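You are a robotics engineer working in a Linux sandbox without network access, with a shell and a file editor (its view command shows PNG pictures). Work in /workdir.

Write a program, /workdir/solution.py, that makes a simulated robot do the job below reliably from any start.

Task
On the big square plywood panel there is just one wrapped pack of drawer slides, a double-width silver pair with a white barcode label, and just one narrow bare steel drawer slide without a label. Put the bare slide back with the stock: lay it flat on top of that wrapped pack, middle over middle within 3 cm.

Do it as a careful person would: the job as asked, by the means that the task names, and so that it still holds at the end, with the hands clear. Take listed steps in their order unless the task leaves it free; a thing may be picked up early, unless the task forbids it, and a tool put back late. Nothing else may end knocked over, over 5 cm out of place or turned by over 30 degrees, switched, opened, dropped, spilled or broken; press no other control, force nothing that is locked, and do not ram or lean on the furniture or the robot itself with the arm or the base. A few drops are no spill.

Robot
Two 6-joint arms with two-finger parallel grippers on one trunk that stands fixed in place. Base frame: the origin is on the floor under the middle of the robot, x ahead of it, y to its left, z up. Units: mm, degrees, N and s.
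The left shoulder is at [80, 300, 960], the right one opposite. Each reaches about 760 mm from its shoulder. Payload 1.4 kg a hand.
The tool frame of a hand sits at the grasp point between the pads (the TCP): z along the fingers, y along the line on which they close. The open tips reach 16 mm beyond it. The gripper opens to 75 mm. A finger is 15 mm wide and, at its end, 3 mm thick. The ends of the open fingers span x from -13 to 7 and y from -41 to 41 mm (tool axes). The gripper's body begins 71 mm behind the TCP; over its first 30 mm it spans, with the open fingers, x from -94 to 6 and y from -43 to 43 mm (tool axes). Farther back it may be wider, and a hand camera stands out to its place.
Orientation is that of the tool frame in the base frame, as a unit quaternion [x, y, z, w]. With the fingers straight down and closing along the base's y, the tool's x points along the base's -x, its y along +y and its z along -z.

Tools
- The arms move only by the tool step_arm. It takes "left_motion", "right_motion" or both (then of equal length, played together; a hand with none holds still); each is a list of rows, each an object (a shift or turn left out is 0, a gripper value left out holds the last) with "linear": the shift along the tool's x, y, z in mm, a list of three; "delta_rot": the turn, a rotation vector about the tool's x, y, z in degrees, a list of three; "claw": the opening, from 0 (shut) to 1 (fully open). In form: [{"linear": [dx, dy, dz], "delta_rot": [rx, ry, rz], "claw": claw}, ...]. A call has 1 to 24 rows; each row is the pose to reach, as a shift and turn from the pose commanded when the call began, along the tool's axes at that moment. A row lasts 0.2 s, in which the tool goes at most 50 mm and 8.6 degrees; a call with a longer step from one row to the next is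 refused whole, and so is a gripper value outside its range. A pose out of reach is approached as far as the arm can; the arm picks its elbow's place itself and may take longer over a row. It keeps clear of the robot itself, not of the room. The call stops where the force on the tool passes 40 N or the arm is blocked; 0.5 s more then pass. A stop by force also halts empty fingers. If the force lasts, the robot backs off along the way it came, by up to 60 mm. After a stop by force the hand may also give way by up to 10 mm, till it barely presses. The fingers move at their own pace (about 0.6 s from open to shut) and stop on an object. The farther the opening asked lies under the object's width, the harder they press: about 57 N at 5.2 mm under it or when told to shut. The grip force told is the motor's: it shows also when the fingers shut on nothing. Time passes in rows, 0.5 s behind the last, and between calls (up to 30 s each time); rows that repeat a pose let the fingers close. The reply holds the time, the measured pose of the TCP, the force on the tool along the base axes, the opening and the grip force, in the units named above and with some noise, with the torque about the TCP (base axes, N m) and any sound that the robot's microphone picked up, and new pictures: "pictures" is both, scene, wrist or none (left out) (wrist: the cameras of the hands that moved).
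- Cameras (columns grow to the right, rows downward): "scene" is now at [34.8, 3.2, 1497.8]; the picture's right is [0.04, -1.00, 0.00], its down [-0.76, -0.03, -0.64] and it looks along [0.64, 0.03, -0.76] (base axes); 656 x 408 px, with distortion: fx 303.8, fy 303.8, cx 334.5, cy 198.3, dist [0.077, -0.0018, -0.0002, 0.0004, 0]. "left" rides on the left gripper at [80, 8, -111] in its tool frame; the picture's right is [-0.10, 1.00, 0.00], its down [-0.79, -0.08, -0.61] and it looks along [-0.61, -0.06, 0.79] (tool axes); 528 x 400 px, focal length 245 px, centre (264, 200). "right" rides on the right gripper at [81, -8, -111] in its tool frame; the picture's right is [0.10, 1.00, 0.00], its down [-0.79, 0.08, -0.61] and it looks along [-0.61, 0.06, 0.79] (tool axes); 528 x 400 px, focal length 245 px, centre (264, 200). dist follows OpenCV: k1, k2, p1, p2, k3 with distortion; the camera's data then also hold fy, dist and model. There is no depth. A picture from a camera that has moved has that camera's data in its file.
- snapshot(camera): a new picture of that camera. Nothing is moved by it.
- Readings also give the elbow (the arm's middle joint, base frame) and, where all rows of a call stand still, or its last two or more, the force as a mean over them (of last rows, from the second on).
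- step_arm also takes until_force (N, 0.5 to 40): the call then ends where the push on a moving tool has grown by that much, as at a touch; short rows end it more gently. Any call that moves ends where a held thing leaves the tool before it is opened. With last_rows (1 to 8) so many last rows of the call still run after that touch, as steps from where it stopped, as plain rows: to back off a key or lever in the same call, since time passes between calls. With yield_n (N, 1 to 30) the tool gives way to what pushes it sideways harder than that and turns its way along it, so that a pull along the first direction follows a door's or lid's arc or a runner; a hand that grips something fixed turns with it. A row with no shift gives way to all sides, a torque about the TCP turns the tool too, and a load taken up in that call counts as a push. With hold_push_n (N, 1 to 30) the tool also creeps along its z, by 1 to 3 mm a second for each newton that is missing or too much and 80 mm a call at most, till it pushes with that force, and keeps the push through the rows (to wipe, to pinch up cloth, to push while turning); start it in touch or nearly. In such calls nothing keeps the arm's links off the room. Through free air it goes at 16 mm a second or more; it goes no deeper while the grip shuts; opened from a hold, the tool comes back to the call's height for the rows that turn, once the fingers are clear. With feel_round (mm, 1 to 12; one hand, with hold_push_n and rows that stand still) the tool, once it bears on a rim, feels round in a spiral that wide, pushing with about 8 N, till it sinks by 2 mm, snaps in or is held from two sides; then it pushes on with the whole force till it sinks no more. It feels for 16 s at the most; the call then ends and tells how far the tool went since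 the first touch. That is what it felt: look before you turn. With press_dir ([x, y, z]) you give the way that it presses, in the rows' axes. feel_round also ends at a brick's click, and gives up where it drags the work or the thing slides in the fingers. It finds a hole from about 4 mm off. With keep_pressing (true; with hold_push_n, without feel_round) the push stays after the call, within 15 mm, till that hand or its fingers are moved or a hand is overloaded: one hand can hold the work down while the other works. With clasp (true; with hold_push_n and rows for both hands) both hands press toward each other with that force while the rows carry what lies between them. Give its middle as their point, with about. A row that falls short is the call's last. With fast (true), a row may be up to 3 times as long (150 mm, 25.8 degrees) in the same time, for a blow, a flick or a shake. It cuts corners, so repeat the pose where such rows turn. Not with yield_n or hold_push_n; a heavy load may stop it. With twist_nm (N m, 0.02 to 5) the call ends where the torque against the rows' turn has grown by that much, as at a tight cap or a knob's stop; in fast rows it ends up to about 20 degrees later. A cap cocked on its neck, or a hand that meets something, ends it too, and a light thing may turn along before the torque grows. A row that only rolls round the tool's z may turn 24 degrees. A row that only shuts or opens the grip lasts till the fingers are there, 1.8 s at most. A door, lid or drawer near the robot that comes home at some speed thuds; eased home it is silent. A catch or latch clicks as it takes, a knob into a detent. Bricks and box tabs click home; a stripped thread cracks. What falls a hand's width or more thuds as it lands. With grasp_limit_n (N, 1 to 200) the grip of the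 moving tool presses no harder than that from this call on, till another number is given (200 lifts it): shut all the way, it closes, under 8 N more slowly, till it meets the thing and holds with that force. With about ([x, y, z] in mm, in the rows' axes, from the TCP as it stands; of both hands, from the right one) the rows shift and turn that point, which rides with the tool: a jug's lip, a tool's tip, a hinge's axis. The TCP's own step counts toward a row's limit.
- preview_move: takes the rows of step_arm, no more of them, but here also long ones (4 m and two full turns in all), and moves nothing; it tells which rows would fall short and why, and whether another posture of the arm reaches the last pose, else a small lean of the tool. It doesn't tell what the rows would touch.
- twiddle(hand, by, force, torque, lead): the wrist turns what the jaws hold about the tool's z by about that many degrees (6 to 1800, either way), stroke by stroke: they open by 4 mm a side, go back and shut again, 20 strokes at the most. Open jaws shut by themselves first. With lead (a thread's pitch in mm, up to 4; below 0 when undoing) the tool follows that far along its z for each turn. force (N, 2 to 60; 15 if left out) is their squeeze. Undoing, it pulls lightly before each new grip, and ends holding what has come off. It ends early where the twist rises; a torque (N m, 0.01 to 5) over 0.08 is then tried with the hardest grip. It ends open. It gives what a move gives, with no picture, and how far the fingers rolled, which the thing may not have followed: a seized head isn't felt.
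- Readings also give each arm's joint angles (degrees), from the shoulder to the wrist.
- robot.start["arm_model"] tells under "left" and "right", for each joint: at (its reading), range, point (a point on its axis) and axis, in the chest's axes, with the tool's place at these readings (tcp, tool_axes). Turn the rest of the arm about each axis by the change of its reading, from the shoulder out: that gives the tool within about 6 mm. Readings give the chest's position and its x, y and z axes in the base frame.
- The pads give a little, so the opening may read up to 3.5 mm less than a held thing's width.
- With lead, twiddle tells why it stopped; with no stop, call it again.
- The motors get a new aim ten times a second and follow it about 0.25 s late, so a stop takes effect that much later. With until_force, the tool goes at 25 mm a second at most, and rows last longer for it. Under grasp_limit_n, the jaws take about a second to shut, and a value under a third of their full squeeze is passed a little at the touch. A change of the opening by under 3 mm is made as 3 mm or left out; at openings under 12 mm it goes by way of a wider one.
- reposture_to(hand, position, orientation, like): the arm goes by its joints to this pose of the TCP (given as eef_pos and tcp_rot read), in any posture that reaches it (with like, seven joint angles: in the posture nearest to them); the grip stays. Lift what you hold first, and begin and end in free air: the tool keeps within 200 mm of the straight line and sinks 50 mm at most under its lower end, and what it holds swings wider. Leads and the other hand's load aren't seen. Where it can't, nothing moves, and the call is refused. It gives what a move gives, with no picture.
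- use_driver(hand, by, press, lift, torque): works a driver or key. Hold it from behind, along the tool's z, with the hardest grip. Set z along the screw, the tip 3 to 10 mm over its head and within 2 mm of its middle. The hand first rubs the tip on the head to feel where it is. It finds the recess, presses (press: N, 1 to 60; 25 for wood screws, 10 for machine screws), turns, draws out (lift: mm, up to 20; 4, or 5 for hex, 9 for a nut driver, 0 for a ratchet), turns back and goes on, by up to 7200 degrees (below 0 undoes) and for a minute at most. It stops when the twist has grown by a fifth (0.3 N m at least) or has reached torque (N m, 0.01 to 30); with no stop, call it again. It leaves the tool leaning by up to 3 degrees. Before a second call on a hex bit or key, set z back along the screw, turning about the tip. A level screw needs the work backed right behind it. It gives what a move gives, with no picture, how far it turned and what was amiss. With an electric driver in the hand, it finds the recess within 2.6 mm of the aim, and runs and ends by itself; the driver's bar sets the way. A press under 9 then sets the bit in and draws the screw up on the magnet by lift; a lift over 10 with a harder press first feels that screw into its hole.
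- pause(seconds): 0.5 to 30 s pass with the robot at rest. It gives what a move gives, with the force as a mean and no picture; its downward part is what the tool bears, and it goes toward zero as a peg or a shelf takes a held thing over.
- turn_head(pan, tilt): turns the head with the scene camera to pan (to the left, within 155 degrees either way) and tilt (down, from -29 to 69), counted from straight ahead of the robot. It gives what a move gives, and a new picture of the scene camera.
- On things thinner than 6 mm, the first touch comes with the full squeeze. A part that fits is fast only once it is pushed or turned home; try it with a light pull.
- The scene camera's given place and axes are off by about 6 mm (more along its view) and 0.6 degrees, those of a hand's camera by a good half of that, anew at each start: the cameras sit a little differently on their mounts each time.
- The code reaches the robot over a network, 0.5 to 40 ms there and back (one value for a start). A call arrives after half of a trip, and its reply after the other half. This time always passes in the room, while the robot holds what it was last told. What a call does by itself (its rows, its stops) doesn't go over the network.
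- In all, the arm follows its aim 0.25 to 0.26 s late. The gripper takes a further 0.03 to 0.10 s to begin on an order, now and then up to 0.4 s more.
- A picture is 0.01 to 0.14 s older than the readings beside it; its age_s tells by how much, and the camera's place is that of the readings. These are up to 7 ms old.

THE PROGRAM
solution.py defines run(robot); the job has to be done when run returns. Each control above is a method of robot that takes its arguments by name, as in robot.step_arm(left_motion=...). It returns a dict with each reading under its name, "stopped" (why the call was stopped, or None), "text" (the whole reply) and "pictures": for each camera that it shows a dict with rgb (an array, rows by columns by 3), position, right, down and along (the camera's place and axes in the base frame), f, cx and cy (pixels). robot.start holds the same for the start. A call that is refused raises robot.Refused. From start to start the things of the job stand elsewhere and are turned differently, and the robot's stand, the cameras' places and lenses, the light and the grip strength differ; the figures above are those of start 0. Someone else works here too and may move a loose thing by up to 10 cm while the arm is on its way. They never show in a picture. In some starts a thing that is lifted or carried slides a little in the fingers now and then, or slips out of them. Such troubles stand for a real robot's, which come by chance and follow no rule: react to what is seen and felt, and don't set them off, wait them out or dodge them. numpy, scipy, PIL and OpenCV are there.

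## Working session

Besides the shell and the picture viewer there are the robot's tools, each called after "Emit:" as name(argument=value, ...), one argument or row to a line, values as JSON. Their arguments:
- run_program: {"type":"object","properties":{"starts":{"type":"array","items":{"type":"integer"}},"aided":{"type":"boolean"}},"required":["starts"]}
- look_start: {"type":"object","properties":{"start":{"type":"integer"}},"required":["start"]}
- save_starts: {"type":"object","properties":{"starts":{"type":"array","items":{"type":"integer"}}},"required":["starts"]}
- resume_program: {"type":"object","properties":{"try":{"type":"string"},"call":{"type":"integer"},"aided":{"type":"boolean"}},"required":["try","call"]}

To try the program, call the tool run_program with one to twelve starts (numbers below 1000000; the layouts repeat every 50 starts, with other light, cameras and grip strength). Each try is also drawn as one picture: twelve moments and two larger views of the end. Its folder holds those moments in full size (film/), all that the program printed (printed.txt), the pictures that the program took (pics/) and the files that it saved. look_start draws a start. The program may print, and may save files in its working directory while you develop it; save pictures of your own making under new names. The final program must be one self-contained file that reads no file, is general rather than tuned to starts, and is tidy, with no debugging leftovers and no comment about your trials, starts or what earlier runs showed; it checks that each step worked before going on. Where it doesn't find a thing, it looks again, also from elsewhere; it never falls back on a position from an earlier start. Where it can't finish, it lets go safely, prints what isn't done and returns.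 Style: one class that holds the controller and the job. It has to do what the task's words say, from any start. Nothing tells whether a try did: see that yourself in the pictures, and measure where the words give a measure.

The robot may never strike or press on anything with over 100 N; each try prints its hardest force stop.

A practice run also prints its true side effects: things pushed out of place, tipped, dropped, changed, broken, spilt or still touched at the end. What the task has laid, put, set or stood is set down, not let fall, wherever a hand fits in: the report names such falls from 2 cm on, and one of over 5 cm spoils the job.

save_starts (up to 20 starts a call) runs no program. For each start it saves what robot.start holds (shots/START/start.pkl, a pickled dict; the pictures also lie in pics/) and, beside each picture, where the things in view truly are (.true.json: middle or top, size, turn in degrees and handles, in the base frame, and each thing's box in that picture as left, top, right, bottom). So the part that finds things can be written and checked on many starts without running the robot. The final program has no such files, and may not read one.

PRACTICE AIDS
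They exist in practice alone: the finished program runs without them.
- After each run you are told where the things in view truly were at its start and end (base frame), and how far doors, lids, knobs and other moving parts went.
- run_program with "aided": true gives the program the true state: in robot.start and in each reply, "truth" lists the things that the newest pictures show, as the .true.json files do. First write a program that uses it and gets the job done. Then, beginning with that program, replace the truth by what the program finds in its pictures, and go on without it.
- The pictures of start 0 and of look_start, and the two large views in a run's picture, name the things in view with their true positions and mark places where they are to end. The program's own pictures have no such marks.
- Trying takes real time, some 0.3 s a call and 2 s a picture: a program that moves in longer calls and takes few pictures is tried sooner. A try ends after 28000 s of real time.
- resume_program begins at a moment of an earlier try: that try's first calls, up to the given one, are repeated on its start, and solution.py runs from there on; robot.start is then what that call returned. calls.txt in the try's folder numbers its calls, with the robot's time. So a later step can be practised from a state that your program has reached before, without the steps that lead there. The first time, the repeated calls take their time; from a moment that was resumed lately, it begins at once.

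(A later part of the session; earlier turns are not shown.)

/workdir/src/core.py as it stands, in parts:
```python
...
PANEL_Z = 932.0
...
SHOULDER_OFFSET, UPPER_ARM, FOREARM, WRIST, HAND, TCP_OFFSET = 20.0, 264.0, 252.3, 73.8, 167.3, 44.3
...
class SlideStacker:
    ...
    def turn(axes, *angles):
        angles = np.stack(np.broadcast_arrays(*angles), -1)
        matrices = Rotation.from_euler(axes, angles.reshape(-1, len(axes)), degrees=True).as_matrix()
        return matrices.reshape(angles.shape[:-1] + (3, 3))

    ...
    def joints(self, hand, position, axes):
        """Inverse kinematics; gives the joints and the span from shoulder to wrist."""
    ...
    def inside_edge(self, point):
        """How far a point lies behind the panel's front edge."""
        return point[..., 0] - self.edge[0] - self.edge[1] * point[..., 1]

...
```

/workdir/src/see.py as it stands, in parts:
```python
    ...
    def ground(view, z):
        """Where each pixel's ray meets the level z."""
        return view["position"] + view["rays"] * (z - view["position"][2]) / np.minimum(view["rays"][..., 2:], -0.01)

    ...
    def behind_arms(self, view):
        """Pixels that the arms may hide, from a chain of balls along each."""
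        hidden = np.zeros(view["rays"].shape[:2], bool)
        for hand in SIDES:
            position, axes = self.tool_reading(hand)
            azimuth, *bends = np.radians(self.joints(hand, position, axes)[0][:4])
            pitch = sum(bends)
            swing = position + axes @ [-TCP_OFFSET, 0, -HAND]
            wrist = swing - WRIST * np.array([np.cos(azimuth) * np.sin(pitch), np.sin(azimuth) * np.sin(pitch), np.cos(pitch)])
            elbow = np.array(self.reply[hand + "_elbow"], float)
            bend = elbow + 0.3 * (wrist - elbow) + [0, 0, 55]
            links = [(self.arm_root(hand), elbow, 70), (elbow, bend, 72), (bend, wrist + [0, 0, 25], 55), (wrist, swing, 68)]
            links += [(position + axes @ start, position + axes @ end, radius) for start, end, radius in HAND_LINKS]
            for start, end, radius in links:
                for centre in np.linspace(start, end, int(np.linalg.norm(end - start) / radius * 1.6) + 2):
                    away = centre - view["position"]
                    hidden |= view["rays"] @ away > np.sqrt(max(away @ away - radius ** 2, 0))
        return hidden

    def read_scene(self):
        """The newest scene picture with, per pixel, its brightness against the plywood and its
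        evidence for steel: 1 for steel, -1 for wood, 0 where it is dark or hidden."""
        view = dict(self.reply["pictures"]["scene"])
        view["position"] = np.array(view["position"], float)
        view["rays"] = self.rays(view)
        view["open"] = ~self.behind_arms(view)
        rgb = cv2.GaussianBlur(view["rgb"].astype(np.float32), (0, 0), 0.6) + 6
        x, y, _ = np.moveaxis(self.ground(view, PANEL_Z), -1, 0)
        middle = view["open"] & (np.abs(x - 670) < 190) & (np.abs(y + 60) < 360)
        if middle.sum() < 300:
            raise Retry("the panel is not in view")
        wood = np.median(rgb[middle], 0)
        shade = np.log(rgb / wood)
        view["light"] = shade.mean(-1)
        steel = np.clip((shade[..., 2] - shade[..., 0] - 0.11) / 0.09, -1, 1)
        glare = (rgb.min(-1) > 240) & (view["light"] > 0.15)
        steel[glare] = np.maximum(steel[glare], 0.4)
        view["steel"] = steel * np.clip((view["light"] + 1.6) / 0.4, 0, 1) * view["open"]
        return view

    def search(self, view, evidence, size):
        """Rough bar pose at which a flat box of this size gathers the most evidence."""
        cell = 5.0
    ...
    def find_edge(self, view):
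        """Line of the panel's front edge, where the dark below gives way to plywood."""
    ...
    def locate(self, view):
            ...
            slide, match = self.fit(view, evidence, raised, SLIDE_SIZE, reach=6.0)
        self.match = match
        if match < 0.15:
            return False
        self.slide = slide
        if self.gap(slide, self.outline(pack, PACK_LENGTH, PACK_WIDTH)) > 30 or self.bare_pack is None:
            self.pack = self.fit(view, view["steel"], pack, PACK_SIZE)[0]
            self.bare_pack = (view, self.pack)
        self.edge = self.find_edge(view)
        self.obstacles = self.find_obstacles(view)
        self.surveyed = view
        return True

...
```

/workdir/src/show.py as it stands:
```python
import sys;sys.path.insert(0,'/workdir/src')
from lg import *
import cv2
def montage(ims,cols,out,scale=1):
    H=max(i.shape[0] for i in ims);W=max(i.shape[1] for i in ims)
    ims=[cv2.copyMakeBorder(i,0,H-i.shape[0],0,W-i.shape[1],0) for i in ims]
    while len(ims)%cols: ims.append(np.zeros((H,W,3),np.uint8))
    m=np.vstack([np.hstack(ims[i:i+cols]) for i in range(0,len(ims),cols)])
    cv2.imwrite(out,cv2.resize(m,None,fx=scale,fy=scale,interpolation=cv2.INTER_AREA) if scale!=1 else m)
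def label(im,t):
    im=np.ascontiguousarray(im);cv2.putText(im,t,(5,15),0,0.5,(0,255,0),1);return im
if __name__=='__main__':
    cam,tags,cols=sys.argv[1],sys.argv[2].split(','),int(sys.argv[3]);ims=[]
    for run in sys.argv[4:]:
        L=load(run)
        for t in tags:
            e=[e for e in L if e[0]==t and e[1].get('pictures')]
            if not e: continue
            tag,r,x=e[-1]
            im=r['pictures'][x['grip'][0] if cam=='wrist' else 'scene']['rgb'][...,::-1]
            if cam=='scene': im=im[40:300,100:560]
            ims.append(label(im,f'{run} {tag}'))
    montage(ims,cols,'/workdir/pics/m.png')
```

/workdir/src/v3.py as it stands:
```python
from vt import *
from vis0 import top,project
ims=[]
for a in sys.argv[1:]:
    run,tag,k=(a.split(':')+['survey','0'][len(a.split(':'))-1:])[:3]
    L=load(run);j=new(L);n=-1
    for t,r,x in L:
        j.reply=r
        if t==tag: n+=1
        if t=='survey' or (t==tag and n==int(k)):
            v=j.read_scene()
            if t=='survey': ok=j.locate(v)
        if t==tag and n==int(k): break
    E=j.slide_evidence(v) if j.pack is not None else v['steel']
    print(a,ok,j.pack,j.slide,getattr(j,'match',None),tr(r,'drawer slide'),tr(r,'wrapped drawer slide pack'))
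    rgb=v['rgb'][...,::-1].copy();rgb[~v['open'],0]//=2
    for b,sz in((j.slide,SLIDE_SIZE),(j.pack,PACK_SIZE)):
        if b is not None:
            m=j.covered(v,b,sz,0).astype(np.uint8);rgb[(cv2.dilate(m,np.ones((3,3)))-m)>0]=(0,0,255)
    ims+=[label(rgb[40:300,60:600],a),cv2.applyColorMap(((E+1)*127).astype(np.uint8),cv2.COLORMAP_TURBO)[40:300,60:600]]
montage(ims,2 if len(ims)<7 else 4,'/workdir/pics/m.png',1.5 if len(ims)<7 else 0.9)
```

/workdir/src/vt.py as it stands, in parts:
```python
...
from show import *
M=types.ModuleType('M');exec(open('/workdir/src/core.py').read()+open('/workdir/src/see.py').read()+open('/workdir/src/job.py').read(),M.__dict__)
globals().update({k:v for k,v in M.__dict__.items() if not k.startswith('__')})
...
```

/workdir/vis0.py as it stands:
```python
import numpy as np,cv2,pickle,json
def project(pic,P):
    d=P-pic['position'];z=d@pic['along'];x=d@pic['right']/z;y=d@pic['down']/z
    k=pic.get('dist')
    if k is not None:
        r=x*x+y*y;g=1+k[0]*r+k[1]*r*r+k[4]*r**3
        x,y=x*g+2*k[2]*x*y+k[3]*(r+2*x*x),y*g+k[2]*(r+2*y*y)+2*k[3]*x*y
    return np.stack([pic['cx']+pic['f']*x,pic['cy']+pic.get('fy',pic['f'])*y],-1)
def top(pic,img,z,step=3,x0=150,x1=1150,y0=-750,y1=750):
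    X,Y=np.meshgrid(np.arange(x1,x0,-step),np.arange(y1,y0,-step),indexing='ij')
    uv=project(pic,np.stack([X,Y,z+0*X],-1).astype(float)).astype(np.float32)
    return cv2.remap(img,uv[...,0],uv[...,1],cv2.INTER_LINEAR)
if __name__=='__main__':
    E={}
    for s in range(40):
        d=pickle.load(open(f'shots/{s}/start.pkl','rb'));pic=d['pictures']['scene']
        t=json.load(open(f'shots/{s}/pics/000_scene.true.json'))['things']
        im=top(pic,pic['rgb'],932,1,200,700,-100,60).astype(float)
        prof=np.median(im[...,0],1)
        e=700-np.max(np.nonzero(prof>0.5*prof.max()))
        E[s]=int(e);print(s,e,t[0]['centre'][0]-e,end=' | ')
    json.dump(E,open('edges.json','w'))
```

View /workdir/pics/m.png

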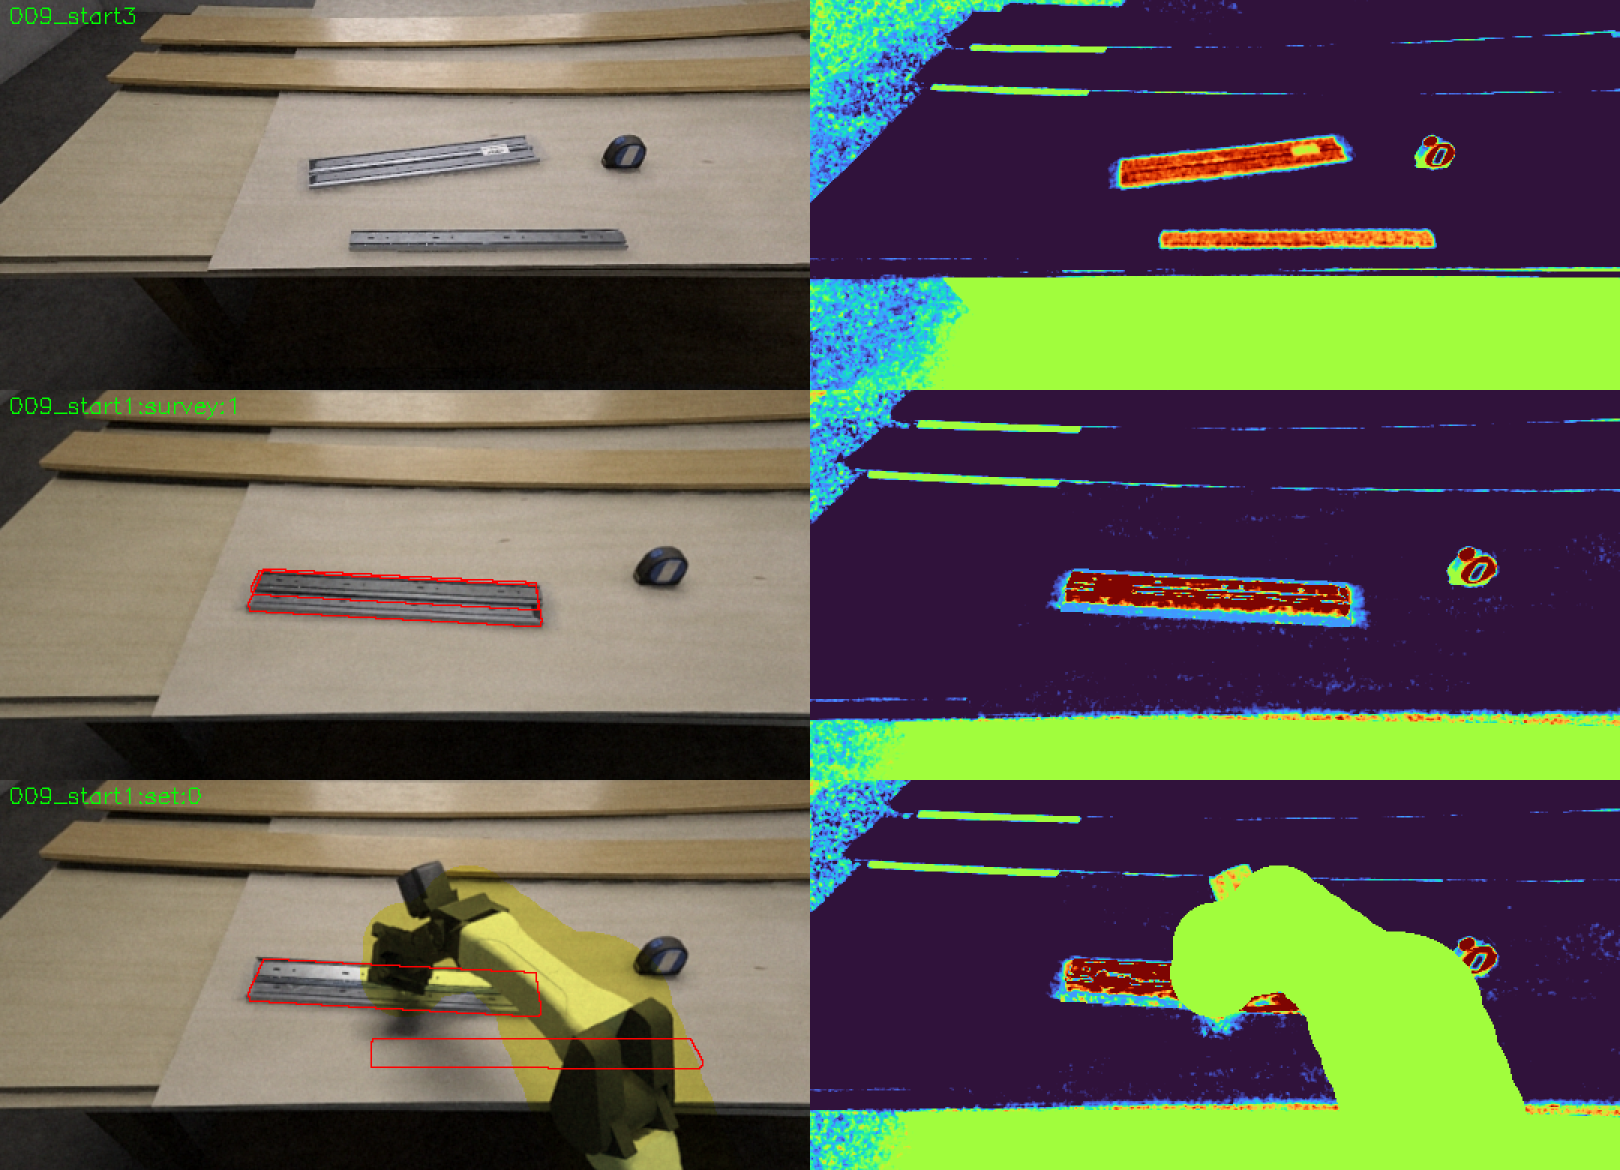

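```bash
cd /workdir; python - <<'EOF'
s=open('src/see.py').read()
s=s.replace('''            pitch = sum(bends)
            swing = position + axes @ [-TCP_OFFSET, 0, -HAND]
            wrist = swing - WRIST * np.array([np.cos(azimuth) * np.sin(pitch), np.sin(azimuth) * np.sin(pitch), np.cos(pitch)])
''','''            frame = self.turn("ZY", np.degrees(azimuth), np.degrees(sum(bends)))
            swing = position + axes @ [-TCP_OFFSET, 0, -HAND]
            wrist = swing - WRIST * frame[:, 2]
''').replace('''            azimuth, *bends = np.radians(self.joints(hand, position, axes)[0][:4])
            frame = self.turn("ZY", np.degrees(azimuth), np.degrees(sum(bends)))
''','''            azimuth, *bends = self.joints(hand, position, axes)[0][:4]
            frame = self.turn("ZY", azimuth, sum(bends))
''')
s=s.replace('''(bend, wrist + [0, 0, 25], 55), (wrist, swing, 68)]''','''(bend, wrist + [0, 0, 15], 52),
                     (wrist, swing, 60), (swing, swing - 70 * frame[:, 0], 50)]''')
s=s.replace('''        steel = np.clip((shade[..., 2] - shade[..., 0] - 0.11) / 0.09, -1, 1)
''','''        blue = shade[..., 2] - shade[..., 0]
        samples = blue[middle & (blue > 0.1) & (view["light"] > -1)]
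        contrast = np.clip(np.median(samples), 0.14, 0.35) if len(samples) > 100 else 0.22
        steel = np.clip((blue / contrast - 0.52) / 0.35, -1, 1)
''')
s=s.replace('''        view["steel"] = steel * np.clip((view["light"] + 1.6) / 0.4, 0, 1) * view["open"]
        return view
''','''        view["steel"] = steel * np.clip((view["light"] + 1.6) / 0.4, 0, 1) * view["open"]
        self.edge = self.edge or self.find_edge(view)
        view["steel"] *= self.inside_edge(self.ground(view, PANEL_Z)) > 0
        return view
''')
s=s.replace('''        self.edge = self.find_edge(view)
        self.obstacles''','''        self.obstacles''')
open('src/see.py','w').write(s)
EOF
time python src/vt.py 009 010_start12 010_start16 010_start2 011 013
```

```text
start1 | S[-3 -5 0] m0.82 P[18 5 0] e381 o45 h:6 w-5.5/0.77 | ON[-1 11 0] m0.77
start3 | S[-2 -2 0] m0.52 P[15 -6 0] e479 o48 h:0 w-5.5/0.85 | ON[-26  5 -1] m0.68
start12 | S[4 6 0] m0.58 P[-1 4 0] e472 o43 h:16 w4.5/0.96 | S[4 7 0] m0.57 h:17 w0.5/0.97 | ON[-36  5  0] m0.81
start16 | S[4 5 1] m0.50 P[0 -8 -1] e471 o40 | S[4 5 0] m0.58 h:0 w-0.5/0.86 | S[5 5 0] m0.58 h:0 w-2.5/0.85 | ON[-3 6 0] m0.79
start2 | S[-6 3 -1] m0.79 P[4 -4 -1] e517 o45 h:0 w-6.5/0.88 | S[-2 3 1] m0.70 h:305 w2.5/0.91 | S[-5 7 1] m0.70 h:80 w-1.0/0.96 | ON[-24  5  0] m0.75
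start25 | S[2 1 0] m0.75 P[-13  1  0] e510 o46 h:0 w-5.0/0.93 | S[-2 0 0] m0.70 h:0 w-2.0/0.90 | ON[-26  0  1] m0.55
start0 | S[-7 -11  0] m0.64 P[7 6 -2] e469 o45 h:0 w0.0/0.92 | ON[-24 10  0] m0.64
start17 | S[2 5 0] m0.53 P[-5 4 -1] e465 o43 | S[0 3 0] m0.59 h:0 w-1.0/1.00 | S[4 3 1] m0.63 h:0 w4.5/0.79 | S[19 4 0] m0.78
start25 | S[4 2 -1] m0.78 P[-13  1  0] e510 o46 h:0 w-5.5/1.00 | S[1 -1 0] m0.73 h:0 w-1.5/0.85 | ON[-33 -2  1] m0.58
start30 | S[1 2 0] m0.65 P[ 5 -17  0] e477 o43 h:0 w1.0/0.92 | S[3 2 -1] m0.68 h:0 w7.0/0.69 | ON[-27 -8 -2] m0.64
start34 | S[-22 -17 -1] m0.83 P[26 7 0] e323 o152 h:0 w1.0/0.90 | ON[8 0 0] m0.81
start37 | S[0 0 -1] m0.52 P[9 5 1] e525 o45 | S[1 1 -1] m0.49 | S[1 0 -1] m0.50 | S[2 0 -1] m0.50
start4 | S[-4 1 -1] m0.72 P[-3 -4 0] e315 o153 h:0 w0.0/0.97 | ON[-3 6 -1] m0.80
start5 | S[0 -8 0] m0.74 P[7 9 1] e323 o83 h:0 w-1.5/0.71 | S[-1 -6 -1] m0.77 h:4 w5.0/0.88 | ON[-8 -16 -2] m0.80
start10 | S[0 0 0] m0.74 P[-3 7 -1] e316 o98 h:0 w1.0/0.87 | ON[-1 -4 1] m0.76
start11 | S[4 4 0] m0.71 P[-13 -1  0] e311 o201 h:0 w0.0/0.73 | S[4 5 -1] m0.71 h:0 w0.0/0.74 | ON[-2 7 -1] m0.73
start13 | S[-1 -5 0] m0.78 P[4 0 0] e320 o151 h:0 w-3.0/0.97 | ON[-7 -21  2] m0.66
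start14 | S[7 2 0] m0.55 P[-7 -14  0] e319 o136 h:0 w4.0/0.80 | ON[0 3 1] m0.79
start15 | S[3 -1 0] m0.80 P[0 2 1] e321 o80 h:0 w-3.5/0.82 | ON[-26 -2 -3] m0.47
start18 | S[5 0 0] m0.69 P[-6 0 0] e317 o96 h:14 w8.5/0.81 | S[8 -1 0] m0.82 h:0 w-4.0/0.84 | S[7 -1 0] m0.77 h:0 w-3.5/0.95 | S[14 0 0] m0.81 h:0 w-4.0/0.91
start19 | S[5 0 0] m0.76 P[-5 5 0] e319 o142 h:0 w-11.0/0.80 | ON[-18  2  1] m0.77
start20 | S[1 0 0] m0.71 P[-3 2 0] e317 o216 h:0 w2.5/0.88 | ON[-14 -10 -2] m0.83
start6 | S[0 -2 0] m0.75 P[10 6 1] e326 o59 h:0 w-3.0/0.92 | ON[-1 0 0] m0.83
start7 | S[0 1 -1] m0.69 P[-3 -2 0] e316 o129 h:0 w-1.5/0.68 | S[-1 1 0] m0.72 h:0 w-1.0/0.69 | S[-2 1 0] m0.71 h:0 w-1.5/0.75 | ON[-22  3 -1] m0.80
start8 | S[-3 0 0] m0.82 P[16 1 0] e333 o108 h:11 w-6.0/0.78 | ON[-18  1 -1] m0.81
start9 | S[6 0 0] m0.68 P[-2 -3 0] e371 o40 h:0 w-2.0/1.03 | ON[-16 -5  0] m0.67
real	2m19.745s
user	2m57.447s
sys	0m11.346s
```

```bash
cd /workdir/src; python v3.py 009_start3:survey:1 010_start12:survey:2 010_start25:survey:2 013_start13:survey:1 013_start15:survey:1 013_start20:survey:1 010_start2:hover:1 011_start34:survey:0
```

```text
009_start3:survey:1 True [777.3 -27.3 932.  100.5   0.    0. ] [750.7 -20.9 947.   97.7   0.    0. ] 0.6779464949010179 [762. -20.  98.] [763. -21. -80.]
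010_start12:survey:2 True [769.5 139.9 932.   55.5   0.    0. ] [740.5 136.8 947.   54.4   0.    0. ] 0.8069211594548268 [777. 128.  55.] [ 770.  136. -124.]
010_start25:survey:2 True [798.6 104.7 932.   88.2   0.    0. ] [762.9 103.4 947.   88.5   0.    0. ] 0.5516994853746019 [802. 101.  87.] [812. 102. -92.]
013_start13:survey:1 True [577.5  76.3 932.  103.3   0.    0. ] [558.3  59.7 947.  102.    0.    0. ] 0.6584123452140098 [560.  88. 100.] [572.  84. 103.]
013_start15:survey:1 True [553.7 118.  932.   90.9   0.    0. ] [523.5 123.1 947.   88.    0.    0. ] 0.4657157591671117 [550. 123.  90.] [554. 116.  90.]
013_start20:survey:1 True [653.2 192.  932.  107.7   0.    0. ] [635.7 175.7 947.  105.7   0.    0. ] 0.8274896192897987 [652. 185. 108.] [656. 191. -72.]
010_start2:hover:1 True [761.1  81.9 932.   80.1   0.    0. ] [549.6 -42.2 932.   89.9   0.    0. ] 0.7035297817213858 [547. -41.  90.] [756.  86. -99.]
011_start34:survey:0 True [541.2 205.  932.    2.3   0.    0. ] [ 373.6 -214.4  932.    89.8    0.     0. ] 0.8334735609977243 [ 369. -204.   90.] [515. 198.   2.]
```

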